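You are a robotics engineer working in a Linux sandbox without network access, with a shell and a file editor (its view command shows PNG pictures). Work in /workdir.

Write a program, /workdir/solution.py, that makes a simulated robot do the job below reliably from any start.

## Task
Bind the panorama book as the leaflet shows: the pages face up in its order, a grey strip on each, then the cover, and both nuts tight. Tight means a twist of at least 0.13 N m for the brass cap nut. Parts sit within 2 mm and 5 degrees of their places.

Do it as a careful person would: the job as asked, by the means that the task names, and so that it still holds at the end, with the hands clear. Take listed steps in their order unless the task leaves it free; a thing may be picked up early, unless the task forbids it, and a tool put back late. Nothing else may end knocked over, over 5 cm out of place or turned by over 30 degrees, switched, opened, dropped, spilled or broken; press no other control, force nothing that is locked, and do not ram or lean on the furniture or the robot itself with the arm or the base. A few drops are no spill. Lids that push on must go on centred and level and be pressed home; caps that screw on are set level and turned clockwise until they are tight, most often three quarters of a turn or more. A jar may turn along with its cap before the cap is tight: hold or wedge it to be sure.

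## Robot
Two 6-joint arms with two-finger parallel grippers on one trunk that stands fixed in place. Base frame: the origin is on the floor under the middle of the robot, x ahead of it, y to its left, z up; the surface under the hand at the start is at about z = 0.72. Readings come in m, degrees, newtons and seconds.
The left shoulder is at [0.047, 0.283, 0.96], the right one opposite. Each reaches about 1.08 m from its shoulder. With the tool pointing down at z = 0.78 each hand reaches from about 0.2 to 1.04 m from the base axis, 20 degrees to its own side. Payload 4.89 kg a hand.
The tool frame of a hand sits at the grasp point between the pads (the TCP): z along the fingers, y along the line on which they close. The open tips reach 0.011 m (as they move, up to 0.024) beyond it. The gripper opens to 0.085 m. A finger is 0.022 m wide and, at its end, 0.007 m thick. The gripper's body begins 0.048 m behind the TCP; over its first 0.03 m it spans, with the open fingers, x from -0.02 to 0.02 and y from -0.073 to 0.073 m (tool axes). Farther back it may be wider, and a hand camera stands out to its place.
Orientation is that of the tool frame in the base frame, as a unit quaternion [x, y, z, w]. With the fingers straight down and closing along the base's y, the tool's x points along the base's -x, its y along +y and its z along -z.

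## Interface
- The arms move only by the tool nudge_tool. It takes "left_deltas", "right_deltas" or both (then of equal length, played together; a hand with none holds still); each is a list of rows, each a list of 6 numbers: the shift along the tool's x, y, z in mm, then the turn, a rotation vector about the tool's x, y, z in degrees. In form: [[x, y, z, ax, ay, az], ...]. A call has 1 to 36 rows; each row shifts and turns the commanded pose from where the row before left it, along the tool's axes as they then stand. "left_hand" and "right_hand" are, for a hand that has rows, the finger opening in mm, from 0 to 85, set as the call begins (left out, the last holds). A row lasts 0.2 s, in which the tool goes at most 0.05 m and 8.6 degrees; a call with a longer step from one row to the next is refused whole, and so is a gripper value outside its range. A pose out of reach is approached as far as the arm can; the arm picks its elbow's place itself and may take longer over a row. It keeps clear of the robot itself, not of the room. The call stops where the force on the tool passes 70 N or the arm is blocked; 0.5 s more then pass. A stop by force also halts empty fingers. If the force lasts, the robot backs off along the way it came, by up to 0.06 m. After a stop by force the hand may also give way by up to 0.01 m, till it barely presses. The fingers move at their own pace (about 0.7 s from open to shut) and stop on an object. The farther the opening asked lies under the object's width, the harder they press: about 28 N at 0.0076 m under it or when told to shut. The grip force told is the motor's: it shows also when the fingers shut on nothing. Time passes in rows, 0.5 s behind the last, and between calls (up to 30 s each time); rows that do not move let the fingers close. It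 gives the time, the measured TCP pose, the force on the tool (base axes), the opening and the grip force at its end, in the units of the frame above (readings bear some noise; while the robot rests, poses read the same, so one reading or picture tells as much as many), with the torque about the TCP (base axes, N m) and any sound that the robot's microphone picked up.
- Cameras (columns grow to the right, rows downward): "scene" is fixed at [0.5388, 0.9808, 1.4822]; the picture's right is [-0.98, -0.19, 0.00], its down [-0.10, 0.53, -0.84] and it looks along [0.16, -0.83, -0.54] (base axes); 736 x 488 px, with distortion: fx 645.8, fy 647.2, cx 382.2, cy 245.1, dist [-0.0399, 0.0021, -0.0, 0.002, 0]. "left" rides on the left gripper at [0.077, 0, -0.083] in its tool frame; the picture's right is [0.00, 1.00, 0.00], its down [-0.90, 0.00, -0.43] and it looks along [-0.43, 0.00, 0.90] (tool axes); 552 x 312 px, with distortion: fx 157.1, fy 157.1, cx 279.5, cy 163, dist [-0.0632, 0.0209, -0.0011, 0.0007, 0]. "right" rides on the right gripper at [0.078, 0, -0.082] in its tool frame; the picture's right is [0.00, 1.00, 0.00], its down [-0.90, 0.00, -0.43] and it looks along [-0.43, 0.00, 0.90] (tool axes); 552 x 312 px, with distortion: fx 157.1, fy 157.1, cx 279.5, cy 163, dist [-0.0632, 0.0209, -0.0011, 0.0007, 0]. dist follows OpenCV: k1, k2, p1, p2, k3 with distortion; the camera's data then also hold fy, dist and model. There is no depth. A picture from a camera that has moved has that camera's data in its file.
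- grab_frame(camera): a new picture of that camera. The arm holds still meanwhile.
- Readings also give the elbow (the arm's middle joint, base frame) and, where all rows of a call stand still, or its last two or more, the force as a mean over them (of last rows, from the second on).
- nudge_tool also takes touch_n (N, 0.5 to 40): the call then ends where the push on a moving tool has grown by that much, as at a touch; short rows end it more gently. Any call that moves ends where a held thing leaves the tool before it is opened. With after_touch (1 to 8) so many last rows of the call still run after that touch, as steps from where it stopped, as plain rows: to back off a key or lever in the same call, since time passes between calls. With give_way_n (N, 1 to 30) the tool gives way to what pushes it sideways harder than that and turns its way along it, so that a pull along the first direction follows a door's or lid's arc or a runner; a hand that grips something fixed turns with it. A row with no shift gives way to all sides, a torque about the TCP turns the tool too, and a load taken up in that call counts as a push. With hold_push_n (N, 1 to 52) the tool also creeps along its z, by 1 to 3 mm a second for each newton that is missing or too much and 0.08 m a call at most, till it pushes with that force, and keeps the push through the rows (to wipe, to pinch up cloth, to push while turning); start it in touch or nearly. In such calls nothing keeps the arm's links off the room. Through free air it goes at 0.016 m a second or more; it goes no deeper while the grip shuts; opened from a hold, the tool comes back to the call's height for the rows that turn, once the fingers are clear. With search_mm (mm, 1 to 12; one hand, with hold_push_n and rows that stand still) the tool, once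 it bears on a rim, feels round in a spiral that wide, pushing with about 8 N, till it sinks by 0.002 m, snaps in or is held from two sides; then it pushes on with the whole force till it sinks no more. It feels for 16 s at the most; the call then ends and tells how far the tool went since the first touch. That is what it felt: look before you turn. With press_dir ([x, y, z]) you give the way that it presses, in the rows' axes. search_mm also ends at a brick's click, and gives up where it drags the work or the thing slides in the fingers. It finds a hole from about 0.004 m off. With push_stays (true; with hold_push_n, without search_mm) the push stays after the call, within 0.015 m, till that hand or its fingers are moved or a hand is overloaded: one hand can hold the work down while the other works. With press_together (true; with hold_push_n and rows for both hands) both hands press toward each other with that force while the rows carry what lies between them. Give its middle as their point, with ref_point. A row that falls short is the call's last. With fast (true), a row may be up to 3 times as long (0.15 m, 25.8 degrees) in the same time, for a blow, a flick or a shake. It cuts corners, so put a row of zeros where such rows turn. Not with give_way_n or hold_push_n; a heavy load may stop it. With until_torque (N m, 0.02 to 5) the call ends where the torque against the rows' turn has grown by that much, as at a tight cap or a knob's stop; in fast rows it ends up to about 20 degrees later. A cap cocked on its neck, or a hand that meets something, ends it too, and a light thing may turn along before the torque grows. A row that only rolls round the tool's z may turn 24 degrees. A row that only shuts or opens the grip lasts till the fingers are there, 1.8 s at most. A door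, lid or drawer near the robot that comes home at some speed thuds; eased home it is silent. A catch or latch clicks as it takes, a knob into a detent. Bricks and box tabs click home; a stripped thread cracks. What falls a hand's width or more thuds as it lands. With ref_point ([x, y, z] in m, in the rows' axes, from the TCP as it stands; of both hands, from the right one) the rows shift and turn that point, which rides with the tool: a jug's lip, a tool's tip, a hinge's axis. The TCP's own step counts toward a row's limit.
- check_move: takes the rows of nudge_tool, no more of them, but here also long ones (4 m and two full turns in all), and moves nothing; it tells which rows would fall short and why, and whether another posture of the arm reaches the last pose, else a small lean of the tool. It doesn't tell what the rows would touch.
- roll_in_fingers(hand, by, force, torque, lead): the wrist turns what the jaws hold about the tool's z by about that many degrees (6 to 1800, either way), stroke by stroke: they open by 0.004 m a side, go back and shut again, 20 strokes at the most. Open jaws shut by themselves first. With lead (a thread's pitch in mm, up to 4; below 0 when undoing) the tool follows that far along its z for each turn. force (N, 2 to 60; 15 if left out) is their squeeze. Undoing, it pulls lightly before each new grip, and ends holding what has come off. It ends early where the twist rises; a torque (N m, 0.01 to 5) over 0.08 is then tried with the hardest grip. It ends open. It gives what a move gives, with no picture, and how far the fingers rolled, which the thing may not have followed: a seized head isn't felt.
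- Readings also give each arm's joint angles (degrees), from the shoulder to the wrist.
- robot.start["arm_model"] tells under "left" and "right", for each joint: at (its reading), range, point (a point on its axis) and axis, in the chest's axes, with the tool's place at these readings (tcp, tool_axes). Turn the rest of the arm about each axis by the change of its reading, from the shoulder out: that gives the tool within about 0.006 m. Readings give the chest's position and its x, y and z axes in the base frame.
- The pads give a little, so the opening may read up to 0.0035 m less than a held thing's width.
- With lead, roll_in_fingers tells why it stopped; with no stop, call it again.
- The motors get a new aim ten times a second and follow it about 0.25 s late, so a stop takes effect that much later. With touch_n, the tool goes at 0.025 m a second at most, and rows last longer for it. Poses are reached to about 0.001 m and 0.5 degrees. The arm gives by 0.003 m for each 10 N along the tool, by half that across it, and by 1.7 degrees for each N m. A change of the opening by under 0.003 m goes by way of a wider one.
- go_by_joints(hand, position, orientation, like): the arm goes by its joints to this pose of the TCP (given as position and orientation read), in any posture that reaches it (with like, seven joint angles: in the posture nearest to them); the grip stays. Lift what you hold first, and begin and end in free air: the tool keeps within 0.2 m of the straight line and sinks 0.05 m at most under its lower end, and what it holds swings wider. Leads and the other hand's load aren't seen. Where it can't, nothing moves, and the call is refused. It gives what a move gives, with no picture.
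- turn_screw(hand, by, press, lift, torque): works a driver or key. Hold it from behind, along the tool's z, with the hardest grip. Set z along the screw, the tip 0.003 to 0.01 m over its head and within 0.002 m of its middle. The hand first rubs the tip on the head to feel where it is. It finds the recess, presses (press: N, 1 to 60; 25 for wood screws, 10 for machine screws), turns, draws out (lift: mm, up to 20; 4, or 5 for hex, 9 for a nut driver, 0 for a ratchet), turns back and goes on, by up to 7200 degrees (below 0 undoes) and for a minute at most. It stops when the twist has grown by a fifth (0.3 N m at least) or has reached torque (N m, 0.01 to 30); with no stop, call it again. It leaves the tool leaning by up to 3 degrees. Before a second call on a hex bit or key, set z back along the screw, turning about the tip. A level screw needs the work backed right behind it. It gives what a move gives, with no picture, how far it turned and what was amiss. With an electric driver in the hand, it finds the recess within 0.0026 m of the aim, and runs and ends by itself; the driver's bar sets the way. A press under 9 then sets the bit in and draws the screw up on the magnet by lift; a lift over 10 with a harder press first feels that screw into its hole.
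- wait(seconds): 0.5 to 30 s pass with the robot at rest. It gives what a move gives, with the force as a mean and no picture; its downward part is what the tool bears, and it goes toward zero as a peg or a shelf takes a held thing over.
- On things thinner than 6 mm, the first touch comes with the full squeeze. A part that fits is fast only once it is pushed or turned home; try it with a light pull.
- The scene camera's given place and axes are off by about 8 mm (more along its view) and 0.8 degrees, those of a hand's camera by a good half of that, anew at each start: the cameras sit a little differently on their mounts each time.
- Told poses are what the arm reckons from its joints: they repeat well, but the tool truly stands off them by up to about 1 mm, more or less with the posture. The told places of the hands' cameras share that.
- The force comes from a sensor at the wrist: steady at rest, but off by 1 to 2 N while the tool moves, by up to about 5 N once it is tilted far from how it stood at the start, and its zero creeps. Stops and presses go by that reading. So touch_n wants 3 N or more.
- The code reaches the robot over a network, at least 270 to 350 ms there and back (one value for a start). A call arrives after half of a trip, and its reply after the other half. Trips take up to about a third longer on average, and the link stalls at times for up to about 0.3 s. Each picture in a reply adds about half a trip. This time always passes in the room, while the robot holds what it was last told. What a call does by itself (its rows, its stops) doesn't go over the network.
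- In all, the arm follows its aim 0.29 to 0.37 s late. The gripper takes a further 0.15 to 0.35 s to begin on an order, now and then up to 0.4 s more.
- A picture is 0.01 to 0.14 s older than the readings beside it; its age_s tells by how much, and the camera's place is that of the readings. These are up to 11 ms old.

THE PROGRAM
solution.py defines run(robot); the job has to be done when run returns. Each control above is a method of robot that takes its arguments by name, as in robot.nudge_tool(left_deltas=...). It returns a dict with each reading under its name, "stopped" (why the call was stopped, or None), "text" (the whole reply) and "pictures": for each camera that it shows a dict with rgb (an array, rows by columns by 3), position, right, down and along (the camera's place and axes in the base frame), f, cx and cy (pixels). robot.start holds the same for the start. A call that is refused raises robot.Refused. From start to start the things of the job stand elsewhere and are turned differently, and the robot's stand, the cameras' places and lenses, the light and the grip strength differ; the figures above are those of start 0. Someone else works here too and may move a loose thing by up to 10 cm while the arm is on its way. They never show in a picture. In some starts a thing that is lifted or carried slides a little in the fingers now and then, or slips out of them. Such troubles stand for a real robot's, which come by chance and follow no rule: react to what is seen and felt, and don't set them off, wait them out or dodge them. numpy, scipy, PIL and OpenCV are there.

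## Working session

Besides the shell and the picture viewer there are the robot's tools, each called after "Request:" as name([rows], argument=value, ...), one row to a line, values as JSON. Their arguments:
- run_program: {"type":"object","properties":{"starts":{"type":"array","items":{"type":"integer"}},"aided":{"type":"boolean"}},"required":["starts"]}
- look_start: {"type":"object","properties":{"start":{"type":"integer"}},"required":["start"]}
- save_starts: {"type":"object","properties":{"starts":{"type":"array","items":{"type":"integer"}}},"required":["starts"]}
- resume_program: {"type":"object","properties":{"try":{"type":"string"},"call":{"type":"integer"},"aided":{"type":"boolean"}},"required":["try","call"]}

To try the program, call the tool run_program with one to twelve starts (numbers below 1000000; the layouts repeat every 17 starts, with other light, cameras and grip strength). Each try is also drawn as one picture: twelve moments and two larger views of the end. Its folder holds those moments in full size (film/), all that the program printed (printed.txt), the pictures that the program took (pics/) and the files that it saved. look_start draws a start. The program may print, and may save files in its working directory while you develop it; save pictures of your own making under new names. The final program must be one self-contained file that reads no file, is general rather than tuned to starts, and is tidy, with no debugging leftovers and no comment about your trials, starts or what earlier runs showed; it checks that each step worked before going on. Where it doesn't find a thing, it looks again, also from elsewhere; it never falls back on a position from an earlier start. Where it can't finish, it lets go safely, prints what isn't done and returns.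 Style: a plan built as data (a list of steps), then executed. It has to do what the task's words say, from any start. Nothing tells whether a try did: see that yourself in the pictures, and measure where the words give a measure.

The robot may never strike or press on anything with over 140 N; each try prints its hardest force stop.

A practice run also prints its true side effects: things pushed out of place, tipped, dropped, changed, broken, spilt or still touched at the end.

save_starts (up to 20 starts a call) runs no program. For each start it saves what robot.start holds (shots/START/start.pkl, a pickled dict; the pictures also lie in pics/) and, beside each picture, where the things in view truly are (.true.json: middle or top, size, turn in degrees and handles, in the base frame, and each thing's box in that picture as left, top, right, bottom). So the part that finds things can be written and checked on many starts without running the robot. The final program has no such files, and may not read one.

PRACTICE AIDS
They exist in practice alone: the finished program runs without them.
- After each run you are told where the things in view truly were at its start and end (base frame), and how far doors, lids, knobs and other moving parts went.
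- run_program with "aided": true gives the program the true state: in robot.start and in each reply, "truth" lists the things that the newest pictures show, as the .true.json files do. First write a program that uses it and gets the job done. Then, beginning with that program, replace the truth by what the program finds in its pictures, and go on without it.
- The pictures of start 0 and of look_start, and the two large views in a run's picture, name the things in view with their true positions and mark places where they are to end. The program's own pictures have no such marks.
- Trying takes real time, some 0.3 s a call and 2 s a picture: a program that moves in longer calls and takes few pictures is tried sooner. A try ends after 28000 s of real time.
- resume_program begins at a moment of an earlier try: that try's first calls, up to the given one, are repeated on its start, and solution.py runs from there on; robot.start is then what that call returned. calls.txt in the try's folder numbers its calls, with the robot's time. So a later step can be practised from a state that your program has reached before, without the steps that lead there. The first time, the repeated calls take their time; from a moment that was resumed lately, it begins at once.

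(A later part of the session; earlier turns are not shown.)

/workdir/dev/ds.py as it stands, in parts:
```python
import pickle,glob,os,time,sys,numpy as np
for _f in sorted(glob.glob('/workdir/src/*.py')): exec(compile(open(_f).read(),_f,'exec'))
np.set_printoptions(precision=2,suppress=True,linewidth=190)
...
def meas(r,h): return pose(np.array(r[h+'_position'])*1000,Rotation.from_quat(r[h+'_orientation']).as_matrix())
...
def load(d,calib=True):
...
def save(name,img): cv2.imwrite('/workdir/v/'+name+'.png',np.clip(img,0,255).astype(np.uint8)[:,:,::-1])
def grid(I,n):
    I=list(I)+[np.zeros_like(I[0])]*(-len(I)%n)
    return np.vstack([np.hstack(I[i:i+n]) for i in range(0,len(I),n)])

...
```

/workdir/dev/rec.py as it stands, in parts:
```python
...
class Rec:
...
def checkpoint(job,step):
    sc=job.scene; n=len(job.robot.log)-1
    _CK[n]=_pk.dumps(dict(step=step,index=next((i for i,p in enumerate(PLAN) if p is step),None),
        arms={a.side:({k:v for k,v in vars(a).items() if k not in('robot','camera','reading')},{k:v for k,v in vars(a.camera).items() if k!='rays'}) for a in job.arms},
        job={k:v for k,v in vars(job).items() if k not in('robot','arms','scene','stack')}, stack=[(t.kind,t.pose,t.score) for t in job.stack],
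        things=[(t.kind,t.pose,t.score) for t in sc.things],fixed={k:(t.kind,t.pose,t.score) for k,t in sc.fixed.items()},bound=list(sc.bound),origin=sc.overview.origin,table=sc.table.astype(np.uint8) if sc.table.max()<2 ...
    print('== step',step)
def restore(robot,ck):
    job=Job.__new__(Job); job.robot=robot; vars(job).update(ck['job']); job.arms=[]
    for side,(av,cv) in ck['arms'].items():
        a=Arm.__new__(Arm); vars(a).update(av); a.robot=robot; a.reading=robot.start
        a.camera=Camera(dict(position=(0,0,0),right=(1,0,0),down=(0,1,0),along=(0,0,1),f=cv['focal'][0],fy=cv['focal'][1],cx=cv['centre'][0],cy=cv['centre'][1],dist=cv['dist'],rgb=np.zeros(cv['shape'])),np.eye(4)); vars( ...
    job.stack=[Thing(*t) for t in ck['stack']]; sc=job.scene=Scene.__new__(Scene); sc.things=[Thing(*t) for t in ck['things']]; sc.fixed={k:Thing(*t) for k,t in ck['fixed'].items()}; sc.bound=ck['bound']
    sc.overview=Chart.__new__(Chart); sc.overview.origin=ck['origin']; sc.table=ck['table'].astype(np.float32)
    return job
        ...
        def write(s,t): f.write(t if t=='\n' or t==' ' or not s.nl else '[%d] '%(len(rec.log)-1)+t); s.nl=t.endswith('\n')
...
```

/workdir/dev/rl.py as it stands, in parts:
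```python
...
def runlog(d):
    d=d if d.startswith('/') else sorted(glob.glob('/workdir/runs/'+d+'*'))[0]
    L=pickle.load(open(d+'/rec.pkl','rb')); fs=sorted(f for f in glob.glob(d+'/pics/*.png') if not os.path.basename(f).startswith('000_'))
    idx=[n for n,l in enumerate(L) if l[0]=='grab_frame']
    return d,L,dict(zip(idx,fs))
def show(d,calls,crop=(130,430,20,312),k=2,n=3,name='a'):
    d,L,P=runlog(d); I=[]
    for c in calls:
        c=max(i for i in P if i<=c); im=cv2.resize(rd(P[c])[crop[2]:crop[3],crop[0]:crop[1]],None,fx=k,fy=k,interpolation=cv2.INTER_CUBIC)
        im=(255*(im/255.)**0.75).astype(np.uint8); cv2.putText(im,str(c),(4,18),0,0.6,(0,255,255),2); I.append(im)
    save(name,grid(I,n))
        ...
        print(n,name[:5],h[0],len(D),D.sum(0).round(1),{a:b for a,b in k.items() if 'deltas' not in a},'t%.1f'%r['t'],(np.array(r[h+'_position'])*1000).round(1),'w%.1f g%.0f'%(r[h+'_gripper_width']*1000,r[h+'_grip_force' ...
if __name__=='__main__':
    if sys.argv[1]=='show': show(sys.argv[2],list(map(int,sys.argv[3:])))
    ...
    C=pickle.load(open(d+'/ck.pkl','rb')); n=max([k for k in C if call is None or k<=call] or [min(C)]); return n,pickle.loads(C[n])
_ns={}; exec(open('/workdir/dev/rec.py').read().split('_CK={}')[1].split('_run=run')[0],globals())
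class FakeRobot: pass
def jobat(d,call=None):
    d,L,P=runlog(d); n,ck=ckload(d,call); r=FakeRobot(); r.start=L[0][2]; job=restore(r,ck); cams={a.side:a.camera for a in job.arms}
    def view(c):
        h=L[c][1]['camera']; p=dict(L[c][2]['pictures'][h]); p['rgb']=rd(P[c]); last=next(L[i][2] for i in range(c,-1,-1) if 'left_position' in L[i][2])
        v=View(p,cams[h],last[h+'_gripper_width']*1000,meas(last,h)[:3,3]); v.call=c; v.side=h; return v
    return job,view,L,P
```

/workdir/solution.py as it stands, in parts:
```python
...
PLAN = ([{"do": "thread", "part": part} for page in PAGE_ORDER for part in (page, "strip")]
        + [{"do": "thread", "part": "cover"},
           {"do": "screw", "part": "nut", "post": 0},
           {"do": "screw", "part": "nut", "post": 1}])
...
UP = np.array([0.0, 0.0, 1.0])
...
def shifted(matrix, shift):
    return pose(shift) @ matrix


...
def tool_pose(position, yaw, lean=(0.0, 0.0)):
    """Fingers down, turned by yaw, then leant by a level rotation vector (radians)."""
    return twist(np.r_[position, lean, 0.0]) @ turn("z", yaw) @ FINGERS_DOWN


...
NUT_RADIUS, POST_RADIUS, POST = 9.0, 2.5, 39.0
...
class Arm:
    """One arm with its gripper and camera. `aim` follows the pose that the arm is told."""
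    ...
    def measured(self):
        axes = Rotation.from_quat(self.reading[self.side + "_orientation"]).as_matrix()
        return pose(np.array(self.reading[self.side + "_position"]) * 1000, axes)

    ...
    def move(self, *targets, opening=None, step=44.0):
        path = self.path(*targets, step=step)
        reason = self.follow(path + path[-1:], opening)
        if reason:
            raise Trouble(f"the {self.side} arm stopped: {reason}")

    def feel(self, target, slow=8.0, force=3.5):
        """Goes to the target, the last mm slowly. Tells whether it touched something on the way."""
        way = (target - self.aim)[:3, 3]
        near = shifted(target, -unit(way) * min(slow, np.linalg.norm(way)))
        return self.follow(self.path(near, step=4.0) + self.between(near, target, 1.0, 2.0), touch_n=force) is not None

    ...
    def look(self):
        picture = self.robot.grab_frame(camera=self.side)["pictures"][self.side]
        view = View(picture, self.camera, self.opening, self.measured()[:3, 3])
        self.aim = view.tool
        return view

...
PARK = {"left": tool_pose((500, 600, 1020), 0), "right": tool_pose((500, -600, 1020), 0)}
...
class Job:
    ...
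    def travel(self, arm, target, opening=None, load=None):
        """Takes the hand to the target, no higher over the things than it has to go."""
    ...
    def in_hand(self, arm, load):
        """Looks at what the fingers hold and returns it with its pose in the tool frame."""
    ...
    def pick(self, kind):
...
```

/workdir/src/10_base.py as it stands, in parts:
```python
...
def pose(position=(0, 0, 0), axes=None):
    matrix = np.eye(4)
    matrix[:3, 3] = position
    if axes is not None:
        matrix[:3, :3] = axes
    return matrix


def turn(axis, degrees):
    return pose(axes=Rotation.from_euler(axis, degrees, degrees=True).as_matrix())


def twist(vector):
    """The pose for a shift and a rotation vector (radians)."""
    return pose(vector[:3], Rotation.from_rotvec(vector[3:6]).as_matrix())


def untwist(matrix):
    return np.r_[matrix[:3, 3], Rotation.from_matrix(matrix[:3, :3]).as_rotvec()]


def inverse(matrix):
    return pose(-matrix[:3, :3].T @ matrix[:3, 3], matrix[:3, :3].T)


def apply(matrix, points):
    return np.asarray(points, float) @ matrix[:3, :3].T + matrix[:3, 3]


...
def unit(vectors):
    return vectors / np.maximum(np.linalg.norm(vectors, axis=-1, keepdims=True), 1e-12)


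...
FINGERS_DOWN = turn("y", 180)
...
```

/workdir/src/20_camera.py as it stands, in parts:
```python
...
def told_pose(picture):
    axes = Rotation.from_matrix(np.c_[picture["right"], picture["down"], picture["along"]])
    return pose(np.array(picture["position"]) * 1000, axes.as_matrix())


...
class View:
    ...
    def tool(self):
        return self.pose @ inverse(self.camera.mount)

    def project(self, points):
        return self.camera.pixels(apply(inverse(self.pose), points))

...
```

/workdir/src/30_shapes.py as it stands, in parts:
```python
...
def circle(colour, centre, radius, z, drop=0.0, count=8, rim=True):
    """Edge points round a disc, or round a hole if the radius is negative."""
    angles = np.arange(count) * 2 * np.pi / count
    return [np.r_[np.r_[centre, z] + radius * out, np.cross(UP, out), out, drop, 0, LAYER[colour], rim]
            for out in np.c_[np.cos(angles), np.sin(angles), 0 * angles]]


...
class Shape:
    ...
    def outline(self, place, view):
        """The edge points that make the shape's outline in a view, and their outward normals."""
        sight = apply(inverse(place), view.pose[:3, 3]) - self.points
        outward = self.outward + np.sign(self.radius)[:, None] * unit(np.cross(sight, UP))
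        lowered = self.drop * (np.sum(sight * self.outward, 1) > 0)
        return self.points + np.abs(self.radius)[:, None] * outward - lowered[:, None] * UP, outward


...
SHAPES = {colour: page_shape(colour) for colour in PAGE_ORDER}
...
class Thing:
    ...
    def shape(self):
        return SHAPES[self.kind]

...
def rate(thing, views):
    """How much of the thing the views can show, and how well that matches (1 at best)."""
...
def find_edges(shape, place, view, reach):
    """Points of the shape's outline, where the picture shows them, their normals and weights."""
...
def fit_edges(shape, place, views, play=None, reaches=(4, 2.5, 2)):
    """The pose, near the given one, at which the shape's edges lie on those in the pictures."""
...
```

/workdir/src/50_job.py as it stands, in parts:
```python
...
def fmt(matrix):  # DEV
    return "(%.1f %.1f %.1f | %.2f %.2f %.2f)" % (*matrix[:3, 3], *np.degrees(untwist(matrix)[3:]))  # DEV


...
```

```bash
cd /workdir/dev; python3 - <<'EOF'
from rl import *
d,L,P=runlog('010'); s=L[0][2]; m=s['arm_model']['right']; print({k:np.round(v,3).tolist() for k,v in m.items() if k in('at','axis')})
pts=(np.array(m['point'])+s['chest position'])*1000; ax=np.array(m['axis']); at=np.array(m['at'])
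T0=meas(s,'right'); told=inverse(T0)@told_pose(s['pictures']['right'])
J=[0,1,3,4,5,6]
def fk(q):
    T=np.eye(4)
    for j,a in zip(J,q): T=T@pose(pts[j])@twist(np.r_[0,0,0,unit(ax[j])*np.radians(a-at[j])])@pose(-pts[j])
    return T@T0@told
q=np.array(L[5][2]['right_joint angles'])[J]; q0=None; prev=None
for n,(name,k,r,_) in enumerate(L):
    if name=='grab_frame':
        C=told_pose(r['pictures']['right'])
        q=least_squares(lambda x:untwist(inverse(fk(x))@C)*(1,1,1,500,500,500),q).x
        if q0 is None: q0=q; C0=C
        if prev is not None and np.abs(q-prev).max()>0.008: print(n,np.round(q-q0,3).round(3).tolist(),(C-C0)[:3,3].round(1))
        prev=q
EOF
```

```text
{'at': [-2.9, 22.17, 0.0, 86.06, 108.27, 90.04, -2.89], 'axis': [[0.0, 0.0, 1.0], [0.051, 0.999, 0.0], [0.0, 0.0, 0.0], [0.051, 0.999, 0.0], [-0.051, -0.999, 0.0], [-0.999, 0.051, -0.001], [0.001, -0.001, -1.0]]}
20 [-0.007, 0.017, 0.071, 0.086, 0.007, -0.025] [ 0.1 -0.1 -0.7]
26 [-0.001, 0.026, 0.129, 0.166, 0.004, -0.016] [ 0.1  0.  -1.2]
28 [-0.011, 0.04, 0.145, 0.193, -0.005, -0.03] [ 0.2 -0.1 -1.5]
30 [0.001, 0.054, 0.281, 0.336, 0.014, -0.013] [ 0.1  0.  -2.6]
32 [0.003, 0.087, 0.35, 0.453, -0.0, -0.013] [ 0.2  0.1 -3.5]
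34 [-0.006, 0.123, 0.41, 0.533, 0.0, -0.009] [ 0.3  0.  -4.4]
36 [0.001, 0.103, 0.607, 0.711, -0.018, -0.02] [ 0.1  0.1 -5.5]
38 [0.01, 0.108, 0.745, 0.866, -0.017, 0.008] [ 0.   0.2 -6.5]
40 [0.008, 0.123, 0.851, 0.97, 0.004, -0.002] [ 0.   0.1 -7.4]
42 [0.019, 0.227, 0.798, 1.025, -0.005, 0.012] [ 0.3  0.4 -8.4]
44 [0.012, 0.195, 1.034, 1.224, 0.006, 0.013] [ 0.1  0.2 -9.6]
46 [0.026, 0.222, 1.603, 1.827, 0.011, 0.024] [ -0.2   0.3 -13.8]
48 [0.009, 0.275, 2.003, 2.304, 0.003, 0.001] [ -0.1   0.1 -17.2]
50 [-0.021, 0.436, 2.247, 2.682, -0.0, -0.042] [  0.4  -0.2 -21. ]
52 [-0.015, 0.522, 2.691, 3.212, 0.021, -0.017] [  0.3  -0.2 -25.1]
54 [-0.02, 0.62, 3.118, 3.744, -0.004, -0.028] [  0.3  -0.2 -29.3]
56 [-0.005, 0.711, 3.489, 4.216, -0.008, -0.023] [  0.2   0.  -33. ]
58 [-0.006, 0.836, 3.836, 4.669, -0.013, -0.017] [  0.2   0.  -37. ]
60 [-0.005, 0.981, 4.151, 5.121, 0.005, -0.011] [  0.3   0.  -41. ]
62 [-0.002, 1.102, 4.616, 5.72, 0.009, -0.016] [  0.2   0.  -45.7]
64 [0.01, 1.228, 4.933, 6.158, -0.006, -0.006] [  0.1   0.2 -49.5]
66 [0.004, 1.352, 5.24, 6.583, -0.001, -0.001] [  0.1   0.1 -53.2]
68 [0.008, 1.512, 5.495, 6.998, -0.006, -0.003] [  0.2   0.2 -57. ]
70 [0.014, 1.529, 5.492, 7.012, -0.006, 0.006] [  0.2   0.3 -57.2]
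72 [-0.016, 1.525, 5.486, 7.001, -0.006, -0.024] [  0.4  -0.1 -57.1]
74 [-0.007, 1.515, 5.504, 7.01, -0.006, -0.018] [  0.3   0.  -57.1]
78 [0.001, 1.508, 5.519, 7.017, -0.006, -0.007] [  0.2   0.1 -57.1]
80 [0.008, 1.516, 5.503, 7.009, -0.006, -0.003] [  0.2   0.2 -57.1]
82 [-0.051, 1.476, 5.611, 7.099, -0.02, -0.05] [  0.4  -0.6 -57.3]
84 [-0.044, 1.486, 5.592, 7.09, -0.018, -0.043] [  0.4  -0.5 -57.3]
88 [-0.116, 1.477, 5.639, 7.123, -0.011, -0.114] [  0.8  -1.5 -57.5]
90 [-0.109, 1.488, 5.618, 7.107, -0.01, -0.109] [  0.8  -1.4 -57.5]
92 [-0.106, 1.275, 6.001, 7.282, -0.006, -0.115] [ -0.2  -1.7 -57.3]
100 [-0.113, 1.088, 6.377, 7.471, -0.003, -0.118] [ -1.1  -2.1 -57.4]
108 [-0.108, 1.104, 6.332, 7.441, -0.006, 0.382] [ -1.7  -2.  -57.3]
112 [-0.122, 1.073, 6.392, 7.474, -0.013, 0.854] [ -2.4  -2.2 -57.3]
124 [-0.122, 1.075, 6.388, 7.469, -0.011, 0.855] [ -2.4  -2.2 -57.3]
```

```bash
cd /workdir; cat > dev/e1.py <<'EOF'

def run(robot):
    L=Arm(robot,'left'); L.move(PARK['left']); a=Arm(robot,'right'); out=[]
    for place,yaw in (((820,-30,900),90),((700,-420,900),0)):
        a.move(tool_pose(place,yaw)); v=a.look(); cmd=v.tool; c0=cmd
        def go(tag,row):
            nonlocal cmd
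            r=robot.nudge_tool(right_deltas=[row,[0.]*6]); a.reading=r
            cmd=cmd@twist(np.r_[row[:3],np.radians(row[3:])])
            v=a.look(); out.append((tag,cmd,v.tool,c0))
        for ax,st,n in ((0,.3,12),(1,.3,12),(2,.3,10),(3,.15,8),(4,.15,8),(0,-.3,6)):
            for i in range(n):
                row=[0.]*6; row[ax]=st; go(ax,row)
    _pk.dump(out,open('o.pkl','wb'))
EOF
cat src/*.py dev/e1.py dev/rec.py > solution.py
```

```text
(no output)
```

Request:
run_program(starts=[2])

```text
start 2: the program ran to its end; ended at 214 s after 229 calls; force stops 0; side effects: none; picture: runs/011_start2/film.png
truly, at the start (base frame, m): red album page middle [0.877, 0.312, 0.74], turned 2.0 degrees; spacer strip middle [0.694, 0.055, 0.739], turned -3.0 degrees; yellow album page middle [0.677, -0.109, 0.742], turned -23.0 degrees; spacer strip middle [0.691, 0.008, 0.739], turned -3.0 degrees; green album page middle [0.661, 0.27, 0.74], turned -96.0 degrees; spacer strip middle [0.907, 0.163, 0.722], turned 94.0 degrees; blue album page middle [0.884, -0.307, 0.74], turned 76.0 degrees; spacer strip middle [0.685, -0.084, 0.739], turned -8.0 degrees; purple album page middle [0.748, 0.261, 0.74], turned -96.0 degrees; spacer strip middle [0.917, -0.016, 0.722], turned 76.0 degrees; front album cover middle [0.697, -0.283, 0.735], turned 176.0 degrees; brass cap nut middle [0.861, 0.132, 0.726], turned -73.0 degrees; brass cap nut middle [0.935, 0.108, 0.726], turned 54.0 degrees; cover rest middle [0.771, -0.287, 0.728], turned -108.0 degrees; page rest middle [0.748, 0.261, 0.728], turned -96.0 degrees; strip rest middle [0.688, -0.039, 0.728], turned -3.0 degrees
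truly, at the end (base frame, m): red album page middle [0.877, 0.312, 0.74], turned 2.0 degrees; spacer strip middle [0.694, 0.055, 0.739], turned -3.0 degrees; yellow album page middle [0.677, -0.109, 0.742], turned -23.0 degrees; spacer strip middle [0.691, 0.008, 0.739], turned -3.0 degrees; green album page middle [0.661, 0.27, 0.74], turned -96.0 degrees; spacer strip middle [0.907, 0.163, 0.722], turned 94.0 degrees; blue album page middle [0.884, -0.307, 0.74], turned 76.0 degrees; spacer strip middle [0.685, -0.084, 0.739], turned -8.0 degrees; purple album page middle [0.748, 0.261, 0.74], turned -96.0 degrees; spacer strip middle [0.917, -0.016, 0.722], turned 76.0 degrees; front album cover middle [0.697, -0.283, 0.735], turned 176.0 degrees; brass cap nut middle [0.861, 0.132, 0.726], turned -73.0 degrees; brass cap nut middle [0.935, 0.108, 0.726], turned 54.0 degrees; cover rest middle [0.771, -0.287, 0.728], turned -108.0 degrees; red clip cup middle [0.67, 0.61, 0.741], turned -90.0 degrees; green clip cup middle [0.67, 0.695, 0.741], turned -90.0 degrees
 real 149 cpu 1
```

```bash
cd /workdir/dev; python3 - <<'EOF'
from rl import *
O=pickle.load(open(glob.glob('/workdir/runs/011*/o.pkl')[0],'rb')); prev=None
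for tag,cmd,T,c0 in O:
    if prev is None or np.abs(prev[1]-c0).max()>1: prev=(c0,c0); print('--')
    d=(T-prev[0])[:3,3]; r=np.degrees(untwist(T@inverse(prev[0]))[3:])
    if np.linalg.norm(d)>0.17 or np.linalg.norm(r)>0.05: print(tag,'cmd',(cmd-c0)[:3,3].round(1),np.degrees(untwist(cmd@inverse(c0))[3:]).round(2),'jump',d.round(1),r.round(2),'err',(T-cmd)[:3,3].round(1))
    prev=(T,c0)
EOF
```

```text
--
0 cmd [-0.  -0.6 -0. ] [0. 0. 0.] jump [ 0.5 -1.   0.3] [-0.01 -0.02  0.02] err [ 0.5 -0.5  0.3]
0 cmd [-0.  -1.8 -0. ] [0. 0. 0.] jump [ 0.3 -0.7  0.1] [ 0.01 -0.01 -0.01] err [0.9 0.  0.3]
0 cmd [-0.  -2.7 -0. ] [0. 0. 0.] jump [-0.3 -0.9  0. ] [ 0.01  0.03 -0.01] err [0.5 0.  0.2]
0 cmd [-0.  -3.6 -0. ] [0. 0. 0.] jump [ 0.5 -1.1 -0. ] [-0.01 -0.01 -0.02] err [ 1.1 -0.2  0.3]
1 cmd [-0.3 -3.6 -0. ] [0. 0. 0.] jump [-0.9 -0.1  0.1] [-0.01 -0.01  0.02] err [ 0.5 -0.3  0.4]
1 cmd [-1.2 -3.6 -0. ] [0. 0. 0.] jump [-0.3  0.6 -0.1] [0.01 0.01 0.01] err [1.1 0.3 0.3]
1 cmd [-1.5 -3.6 -0. ] [0. 0. 0.] jump [-1.  -0.1 -0. ] [-0.01  0.01 -0.01] err [0.4 0.2 0.3]
1 cmd [-2.7 -3.6  0. ] [0. 0. 0.] jump [-0.9 -0.6 -0.1] [-0.   -0.01  0.01] err [ 0.7 -0.4  0.2]
1 cmd [-3.6 -3.6  0. ] [0. 0. 0.] jump [-1.2  0.5 -0.4] [ 0.02  0.   -0.02] err [ 0.5  0.1 -0.2]
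2 cmd [-3.6 -3.6 -0.6] [0. 0. 0.] jump [ 0.  -0.1 -0.7] [-0.03  0.01  0.03] err [ 0.5 -0.  -0.2]
2 cmd [-3.6 -3.6 -1.8] [0. 0. 0.] jump [-0.1  0.1 -1.3] [ 0.01  0.01 -0.02] err [ 0.5  0.1 -0.3]
2 cmd [-3.6 -3.6 -2.7] [0. 0. 0.] jump [-0.  0. -1.] [ 0.01 -0.    0.01] err [ 0.5  0.1 -0.4]
3 cmd [-3.6 -3.6 -3. ] [-0.  -0.3 -0. ] jump [-0.  -0.1  0.2] [-0.26 -0.68 -0.01] err [ 0.5 -0.   0.1]
3 cmd [-3.6 -3.6 -3. ] [-0.  -0.9 -0. ] jump [-0.1 -0.   0.1] [ 0.2  -0.45 -0.01] err [ 0.3 -0.   0.1]
4 cmd [-3.6 -3.6 -3. ] [-0.15 -1.2  -0.  ] jump [-0.1 -0.1 -0.1] [-0.44 -0.21  0.  ] err [ 0.2 -0.1 -0. ]
4 cmd [-3.6 -3.6 -3. ] [-0.75 -1.2  -0.01] jump [-0.   0.3 -0. ] [-0.47 -0.18  0.01] err [ 0.2  0.3 -0. ]
4 cmd [-3.6 -3.6 -3. ] [-1.2  -1.2  -0.01] jump [-0.   0.   0.2] [-0.67  0.23 -0.01] err [0.2 0.3 0.2]
0 cmd [-3.6 -2.4 -3. ] [-1.2  -1.2  -0.01] jump [ 0.8  1.3 -0. ] [-0.    0.01 -0.  ] err [0.9 0.4 0.2]
--
0 cmd [-0.9 -0.  -0. ] [0. 0. 0.] jump [-0.9 -0.3  0.2] [ 0.01 -0.01 -0.  ] err [ 0.  -0.3  0.3]
0 cmd [-1.8 -0.  -0. ] [0. 0. 0.] jump [-0.9  0.3  0. ] [-0.01 -0.   -0.01] err [0.  0.  0.3]
0 cmd [-2.7 -0.  -0. ] [0. 0. 0.] jump [-1.  -0.2 -0.2] [-0.02 -0.01  0.01] err [-0.1 -0.2  0.1]
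0 cmd [-3.6 -0.  -0. ] [0. 0. 0.] jump [-1.   0.4 -0. ] [0.01 0.01 0.  ] err [-0.2  0.2  0.1]
1 cmd [-3.6  0.9 -0. ] [0. 0. 0.] jump [-0.3  0.7  0.2] [ 0.01 -0.01 -0.01] err [-0.5  0.   0.3]
1 cmd [-3.6  1.5 -0. ] [0. 0. 0.] jump [1.1 0.4 0.1] [ 0.01 -0.02 -0.01] err [ 0.6 -0.2  0.3]
1 cmd [-3.6  2.1 -0. ] [0. 0. 0.] jump [-0.3  1.1 -0.3] [0.   0.01 0.  ] err [0.2 0.3 0.1]
1 cmd [-3.6  3.  -0. ] [0. 0. 0.] jump [-0.7  1.2  0.3] [0.01 0.01 0.02] err [-0.5  0.6  0.4]
2 cmd [-3.6  3.6 -0.6] [0. 0. 0.] jump [ 0.7  0.1 -0.7] [-0.01  0.01 -0.01] err [0.2 0.  0.3]
2 cmd [-3.6  3.6 -1.5] [0. 0. 0.] jump [ 0.2  0.  -1.1] [ 0.01 -0.02  0.  ] err [0.4 0.  0.1]
2 cmd [-3.6  3.6 -2.4] [0. 0. 0.] jump [-0. -0. -1.] [-0.01  0.03  0.01] err [ 0.4  0.  -0. ]
3 cmd [-3.6  3.6 -3. ] [-0.45 -0.   -0.  ] jump [-0.1 -0.2 -0.1] [-0.46  0.17 -0.01] err [ 0.4 -0.2  0.6]
3 cmd [-3.6  3.6 -3. ] [-0.9 -0.  -0. ] jump [-0.2 -0.  -0.4] [-0.47 -0.23 -0.02] err [ 0.2 -0.2  0.2]
4 cmd [-3.6  3.6 -3. ] [-1.2   0.14 -0.01] jump [ 0.  -0.  -0.2] [-0.23  0.47  0.01] err [ 0.3 -0.2 -0. ]
4 cmd [-3.6  3.6 -3. ] [-1.2   0.74 -0.01] jump [0.2 0.1 0.3] [-0.19  0.46 -0.02] err [ 0.5 -0.1  0.3]
4 cmd [-3.6  3.6 -3. ] [-1.21  1.19 -0.01] jump [ 0.2 -0.2 -0.1] [0.15 0.45 0.  ] err [ 0.8 -0.3  0.2]
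0 cmd [-2.4  3.6 -3. ] [-1.21  1.19 -0.01] jump [0.9 0.5 0. ] [ 0.01 -0.01  0.03] err [0.5 0.3 0.2]
```

```bash
cd /workdir/dev; cat > t16.py <<'EOF'
from rl import *
job,view,L,P=jobat('009')
def edges_img(v,shape,place,k=5,reach=2.5,box=(240,320,60,270)):
    x0,x1,y0,y1=box; im=cv2.resize(v.rgb[y0:y1,x0:x1],None,fx=k,fy=k,interpolation=cv2.INTER_CUBIC).clip(0,255); im=(255*(im/255)**0.7).astype(np.uint8).copy()
    pts,pl,nm,w=find_edges(shape,place,v,reach); px=v.project(apply(place,shape.outline(place,v)[0]))
    f=lambda p:tuple((((p-(x0,y0))+0.5)*k*16-8).astype(int))
    for p in px: cv2.circle(im,f(p),16,(0,255,0),-1,cv2.LINE_AA,4)
    for p,ww in zip(pl,w): cv2.circle(im,f(p),16+int(16*ww),(255,0,0),1,cv2.LINE_AA,4)
    return im
if __name__=='__main__':
  I=[]
  for c in (87,89,91,139,141,190,192,194,295):
    v=view(c); prior=v.tool@inverse(pose((0,0,22.8))@FINGERS_DOWN) if c!=295 else v.tool@inverse(pose((-13.3,0.5,25.5))@turn('y',-8)@FINGERS_DOWN)
    sh=SHAPES['strip']; play=np.r_[3,0.5,2,np.radians([1.5,3,0.5])]
    p=fit_edges(sh,prior,[v],play); print(c,fmt(inverse(prior)@p),'%.2f %.2f'%(rate(Thing('strip',prior),[v])[1],rate(Thing('strip',p),[v])[1]))
    I.append(edges_img(v,sh,p))
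  save('a',grid([I[k] for k in (0,2,5,6,8)],5))
EOF
python3 t16.py
```

```text
87 (0.3 -0.1 -0.5 | 0.04 -0.37 -0.17) 0.84 0.85
89 (0.3 -0.1 -0.9 | -0.10 -0.62 -0.21) 0.86 0.86
91 (0.3 -0.0 -0.8 | 0.11 -0.45 -0.13) 0.88 0.88
139 (0.8 -0.1 -0.2 | 0.12 -0.75 -0.16) 0.84 0.85
141 (0.7 -0.0 -0.6 | 0.01 -0.53 -0.14) 0.90 0.90
190 (0.2 -0.0 -0.6 | -0.03 -0.35 -0.26) 0.71 0.70
192 (0.1 0.0 -0.7 | -0.23 -0.01 -0.21) 0.69 0.70
194 (-0.4 -0.2 1.5 | -0.12 1.48 0.12) 0.68 0.69
295 (0.2 0.6 0.3 | -0.05 0.09 0.18) 0.73 0.73
```

View /workdir/v/a.png

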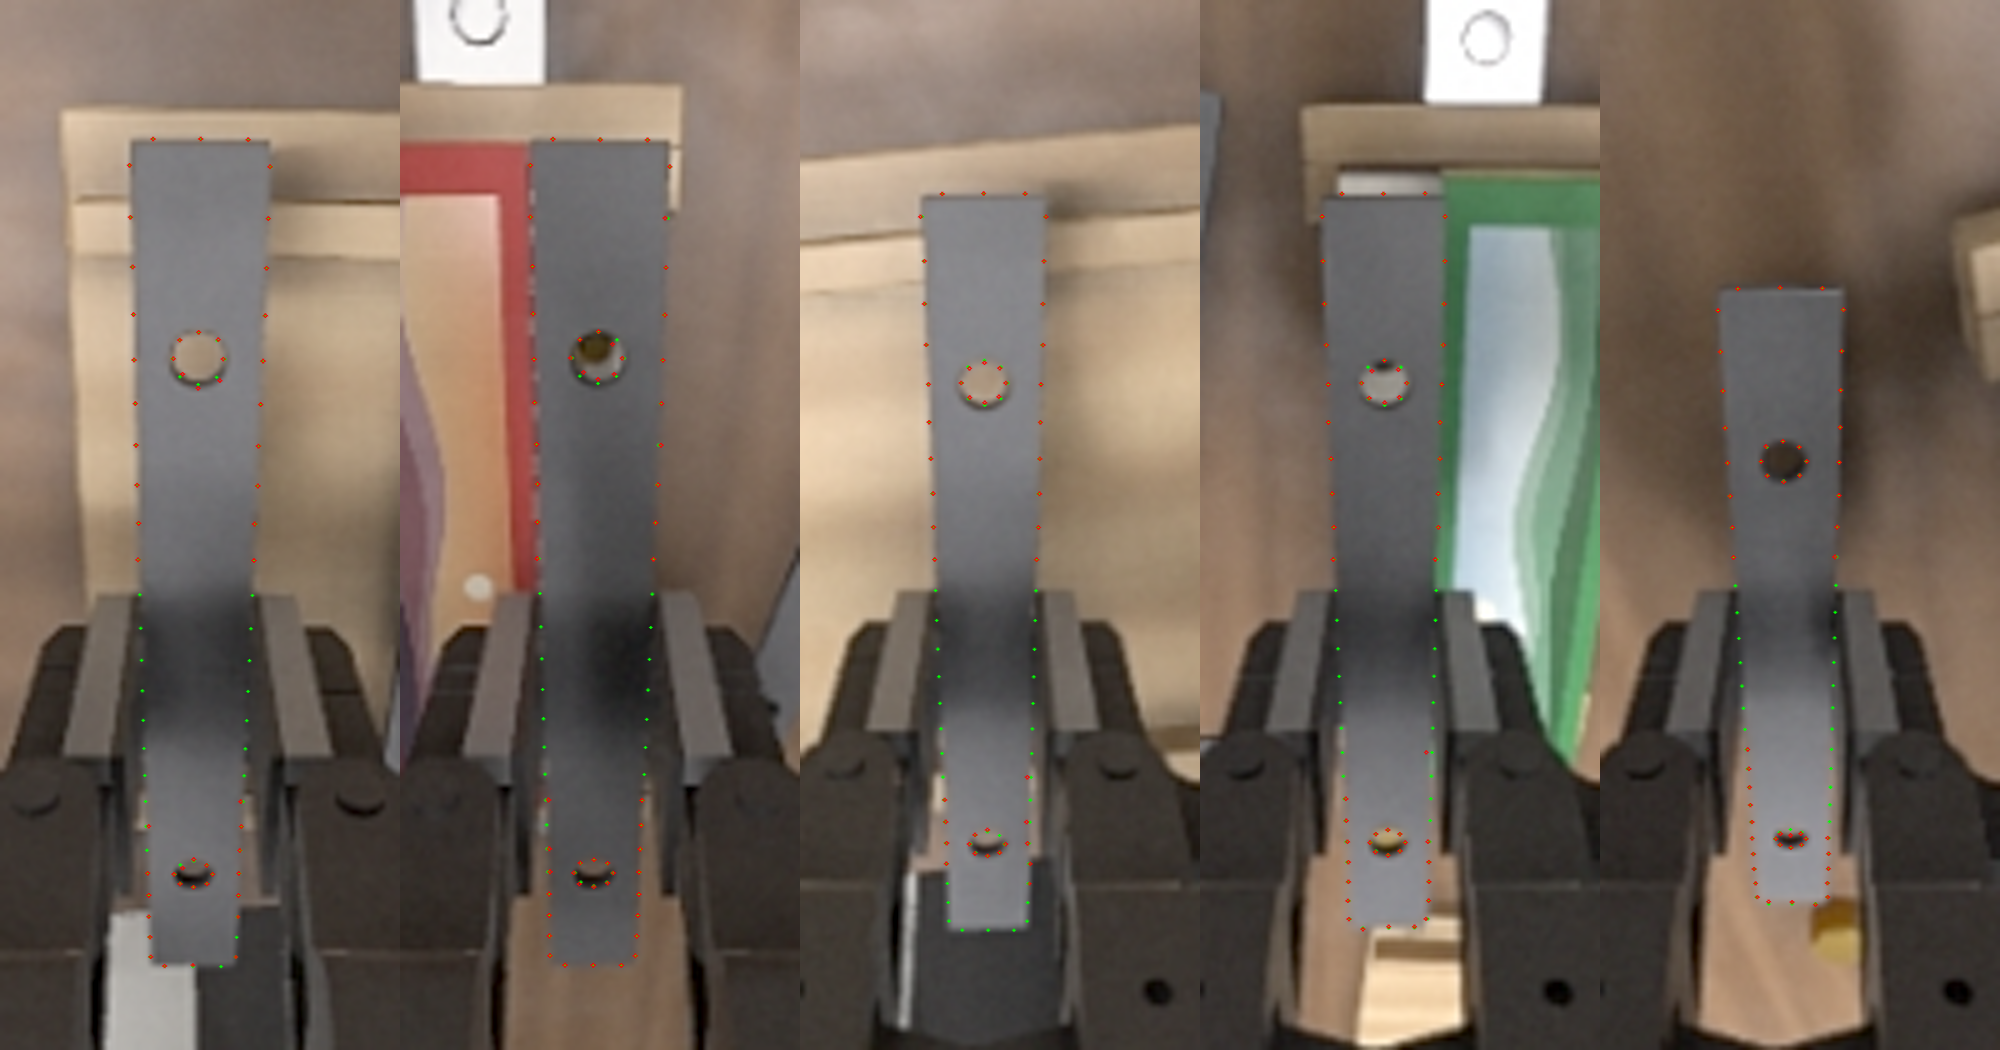

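```bash
cd /workdir; cat > dev/mk.py <<'EOF'
"""mk.py [run call] [extra.py]: builds solution.py; with run+call it resumes from that checkpoint."""
import sys,glob,pickle,base64,zlib
a=sys.argv[1:]; s=''.join(open(f).read() for f in sorted(glob.glob('/workdir/src/*.py')))
extra=[x for x in a if x.endswith('.py')]; a=[x for x in a if not x.endswith('.py')]
if a==['final']:
    s=''.join(l for l in s.splitlines(True) if not l.rstrip().endswith('# DEV'))
    while '\n\n\n\n' in s: s=s.replace('\n\n\n\n','\n\n\n')
else:
    if a:
        C=pickle.load(open(sorted(glob.glob('/workdir/runs/'+a[0]+'*'))[0]+'/ck.pkl','rb'))
        s+='\nimport base64,zlib,pickle\nCK=pickle.loads(zlib.decompress(base64.b64decode(%r)))\n'%base64.b64encode(zlib.compress(C[int(a[1])]))
        s+='_Job=Job\ndef run(robot):\n    execute(restore(robot,CK),PLAN[CK["index"]:])\n'
    for x in extra: s+=open('/workdir/dev/'+x).read()
    s+=open('/workdir/dev/rec.py').read()
open('/workdir/solution.py','w').write(s); compile(s,'solution.py','exec')
EOF
cat > dev/e2.py <<'EOF'

def run(robot):
    job=restore(robot,CK); arm=job.arms[1]; job.arms[0].aim=job.arms[0].measured(); arm.aim=arm.measured()
    job.scene.things=[t for t in job.scene.things if t.kind!='nut' or (t.pose[2,3]<724 and t.pose[0,3]<900)]
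    arm,load,width=job.pick('nut'); h=arm.side
    seat=job.books[h]@pose((-45,20,POST+3)); print(fmt(seat),fmt(load.pose))
    tool=tool_pose((0,0,0),-60); tool=shifted(tool,seat[:3,3]-(tool@load.pose)[:3,3])
    job.travel(arm,shifted(tool,UP*6),load=load); load=job.in_hand(arm,load)
    tool=shifted(tool,seat[:3,3]-(tool@load.pose)[:3,3]); arm.move(tool)
    v=arm.look(); print('hover',fmt(inverse(tool)@v.tool))
    checkpoint(job,dict(load=load.pose,tool=tool))
    t=arm.feel(shifted(tool,-UP*12),slow=13); print(t,fmt(inverse(tool)@arm.measured()),arm.force); arm.look()
    for i in range(6):
        r=arm.reading=robot.nudge_tool(**{h+'_deltas':[[0,0,0,0,0,10.]]*3+[[0.]*6]*0,'hold_push_n':5})
        print(i,fmt(inverse(tool)@arm.measured()),r[h+'_wrist_force'],r[h+'_ft_torque'],r['stopped'],r['text'].split('chest axes')[1][70:300])
    arm.look()
    for i in range(3):
        r=arm.reading=robot.roll_in_fingers(hand=h,by=360,force=15,torque=0.2,lead=1.0)
        print(i,fmt(inverse(tool)@arm.measured()),r[h+'_wrist_force'],r[h+'_ft_torque'],r['stopped'],r['t'],r['text'].split('chest axes')[1][55:500]); arm.look()
    arm.aim=arm.measured(); arm.move(shifted(arm.aim,UP*40),opening=50); arm.look()
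EOF
python3 dev/mk.py 009 340 e2.py
```

```text
(no output)
```

Request:
resume_program(try="009_start2", call=340)

```text
start 2: the program ran to its end; ended at 834 s after 34 calls; force stops 0; side effects: none; picture: runs/012_start2/film.png
truly, at the start (base frame, m): red album page middle [0.877, 0.312, 0.74], turned 2.0 degrees; spacer strip middle [0.694, 0.055, 0.739], turned -3.0 degrees; yellow album page middle [0.677, -0.109, 0.742], turned -23.0 degrees; spacer strip middle [0.691, 0.008, 0.739], turned -3.0 degrees; green album page middle [0.661, 0.27, 0.74], turned -96.0 degrees; spacer strip middle [0.907, 0.163, 0.722], turned 94.0 degrees; blue album page middle [0.884, -0.307, 0.74], turned 76.0 degrees; spacer strip middle [0.685, -0.084, 0.739], turned -8.0 degrees; purple album page middle [0.748, 0.261, 0.74], turned -96.0 degrees; spacer strip middle [0.917, -0.016, 0.722], turned 76.0 degrees; front album cover middle [0.697, -0.283, 0.735], turned 176.0 degrees; brass cap nut middle [0.861, 0.132, 0.726], turned -73.0 degrees; brass cap nut middle [0.935, 0.108, 0.726], turned 54.0 degrees; cover rest middle [0.771, -0.287, 0.728], turned -108.0 degrees; page rest middle [0.748, 0.261, 0.728], turned -96.0 degrees; strip rest middle [0.688, -0.039, 0.728], turned -3.0 degrees
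truly, at the end (base frame, m): red album page middle [0.84, 0.0, 0.744], turned -90.0 degrees; yellow album page middle [0.839, 0.0, 0.749], turned -90.0 degrees; green album page middle [0.84, 0.0, 0.754], turned -91.0 degrees; blue album page middle [0.84, -0.001, 0.764], turned -90.0 degrees; purple album page middle [0.84, 0.0, 0.769], turned -91.0 degrees; front album cover middle [0.84, 0.0, 0.774], turned -91.0 degrees; brass cap nut middle [0.86, 0.044, 0.78], turned 42.0 degrees; brass cap nut middle [0.935, 0.108, 0.726], turned 54.0 degrees; back album cover middle [0.84, -0.001, 0.757], turned -90.0 degrees; strip rest middle [0.688, -0.039, 0.728], turned -3.0 degrees; album leaflet middle [1.12, -0.035, 0.853], turned -92.0 degrees; page rest middle [0.748, 0.261, 0.728], turned -96.0 degrees; cover rest middle [0.771, -0.287, 0.728], turned -108.0 degrees
ers rolled: 360.0
strokes: 4
[31] 2 (2.1 1.0 4.1 | 0.87 -1.32 -47.82) [-0.4, 0.4, 0.3] [-0.06, -0.06, 0.0] None 831.0 ingers rolled: 360.0
strokes: 7
 real 397 cpu 2
```

```bash
cd /workdir; cat runs/012_start2/out.txt; cd dev; python3 - <<'EOF'
from rl import *
d,L,P=runlog('012'); print(sorted(P))
for n,l in enumerate(L):
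    if l[0]=='roll_in_fingers': print(n,[x for x in l[2]['text'].split('\n') if not any(k in x for k in ('right_','elbow','chest','joint'))], [k for k in l[2] if 'left' not in k and 'right' not in k])
show('012',sorted(P)[3:],crop=(200,360,60,240),k=2.7,n=4)
EOF
```

```text
[5] pick nut left (861.3 131.6 720.0 | 0.00 0.00 0.00) 0.99 cost 0.0 bite 8.5 w 18 False (-0.0 0.0 27.2 | 0.00 -0.00 0.00)
[7]   last look (-0.1 0.0 0.0 | 0.00 0.00 0.00) [1.   0.98]
[9]   feel False (-0.4 0.3 -0.5 | -0.00 -0.11 -0.11) [-0.4  0.2 -0.3] growth 0.6
[11]   grip 17.6 18.5 (-0.4 0.3 -0.5 | -0.00 -0.11 -0.11) [-0.5  0.1 -0.1]
[12]   lifted 17.6 18.8
[13]   in hand 0.95 (-0.6 0.4 0.0 | 0.00 0.00 0.00) y 0.17 yaw -0.11
[13] (859.7 44.6 782.9 | -0.00 -0.00 -90.10) (1.0 0.2 27.7 | 0.18 -179.89 0.00)
[15]   in hand 1.00 (-0.6 0.5 0.0 | 0.00 0.00 0.00) y 0.67 yaw -0.11
[17] hover (0.3 0.1 -0.0 | 0.16 0.08 0.15)
[17] == step {'load': array([[-1.  , -0.  , -0.  ,  1.58],
       [-0.  ,  1.  , -0.  ,  0.67],
       [ 0.  ,  0.  , -1.  , 27.7 ],
       [ 0.  ,  0.  ,  0.  ,  1.  ]]), 'tool': array([[ -0.5 ,   0.87,   0.  , 859.95],
       [  0.87,   0.5 ,  -0.  ,  42.88],
       [ -0.  ,   0.  ,  -1.  , 810.6 ],
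       [  0.  ,   0.  ,   0.  ,   1.  ]])}
[18] True (0.6 1.1 5.0 | -0.06 -0.10 0.10) [-1.5  2.7 -0.4]
[20] 0 (0.4 1.3 5.3 | -0.14 0.22 29.92) [-2.8, 3.3, 5.7] [0.07, 0.09, 0.02] None 
[21] 1 (0.6 1.2 5.4 | -0.31 0.18 59.74) [-2.3, 3.6, 5.8] [0.03, 0.12, 0.01] None 
[22] 2 (0.4 1.5 5.5 | -0.16 0.24 89.84) [-2.5, 3.7, 3.7] [0.04, 0.01, 0.02] None 
[23] 3 (0.8 1.3 5.6 | -0.29 0.33 119.77) [-2.5, 3.8, 4.1] [-0.04, 0.04, 0.01] None 
[24] 4 (0.7 1.3 5.7 | -0.16 0.59 131.71) [-2.0, 6.3, 4.2] [0.03, 0.0, 0.01] None 
[25] 5 (0.7 1.3 5.7 | -0.16 0.59 131.71) [-1.9, 6.3, 4.6] [0.03, 0.02, 0.02] None 
[27] 0 (1.5 1.6 6.6 | 0.36 -1.03 -48.18) [-0.2, 0.7, 0.0] [-0.1, -0.03, 0.0] None 747.4 ingers rolled: 360.0
strokes: 4
[29] 1 (2.0 1.7 6.2 | 0.92 -1.48 -48.05) [-0.2, -0.2, -0.1] [0.02, -0.05, -0.01] None 778.0 ingers rolled: 360.0
strokes: 4
[31] 2 (2.1 1.0 4.1 | 0.87 -1.32 -47.82) [-0.4, 0.4, 0.3] [-0.06, -0.06, 0.0] None 831.0 ingers rolled: 360.0
strokes: 7
[3, 5, 7, 13, 15, 17, 19, 26, 28, 30, 32, 34]
27 ['t: 747.4', 'left_position: [0.8606, 0.045, 0.804]', 'left_orientation: [0.103, 0.995, -0.007, 0.006]', 'left_wrist_force: [-0.2, 0.7, 0.0]', 'left_mean force: [-0.24, 0.4, -0.06]', 'left_ft_torque: [-0.1, -0.03, 0.0]', 'left_gripper_width: 0.0275', 'left_grip_force: 0.1', 'fingers rolled: 360.0', 'strokes: 4'] ['stopped', 'text', 't', 'chest position', 'chest axes', 'fingers rolled', 'strokes', 'pictures']
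29 ['t: 778.0', 'left_position: [0.8604, 0.0455, 0.8044]', 'left_orientation: [0.104, 0.994, -0.013, 0.007]', 'left_wrist_force: [-0.2, -0.2, -0.1]', 'left_mean force: [-0.26, 0.03, -0.21]', 'left_ft_torque: [0.02, -0.05, -0.01]', 'left_gripper_width: 0.0275', 'left_grip_force: 0.2', 'fingers rolled: 360.0', 'strokes: 4'] ['stopped', 'text', 't', 'chest position', 'chest axes', 'fingers rolled', 'strokes', 'pictures']
31 ['t: 831.0', 'left_position: [0.8598, 0.0452, 0.8065]', 'left_orientation: [0.106, 0.994, -0.012, 0.006]', 'left_wrist_force: [-0.4, 0.4, 0.3]', 'left_mean force: [-0.26, 0.61, 0.08]', 'left_ft_torque: [-0.06, -0.06, 0.0]', 'left_gripper_width: 0.0275', 'left_grip_force: 0.0', 'fingers rolled: 360.0', 'strokes: 7'] ['stopped', 'text', 't', 'chest position', 'chest axes', 'fingers rolled', 'strokes', 'pictures']
```

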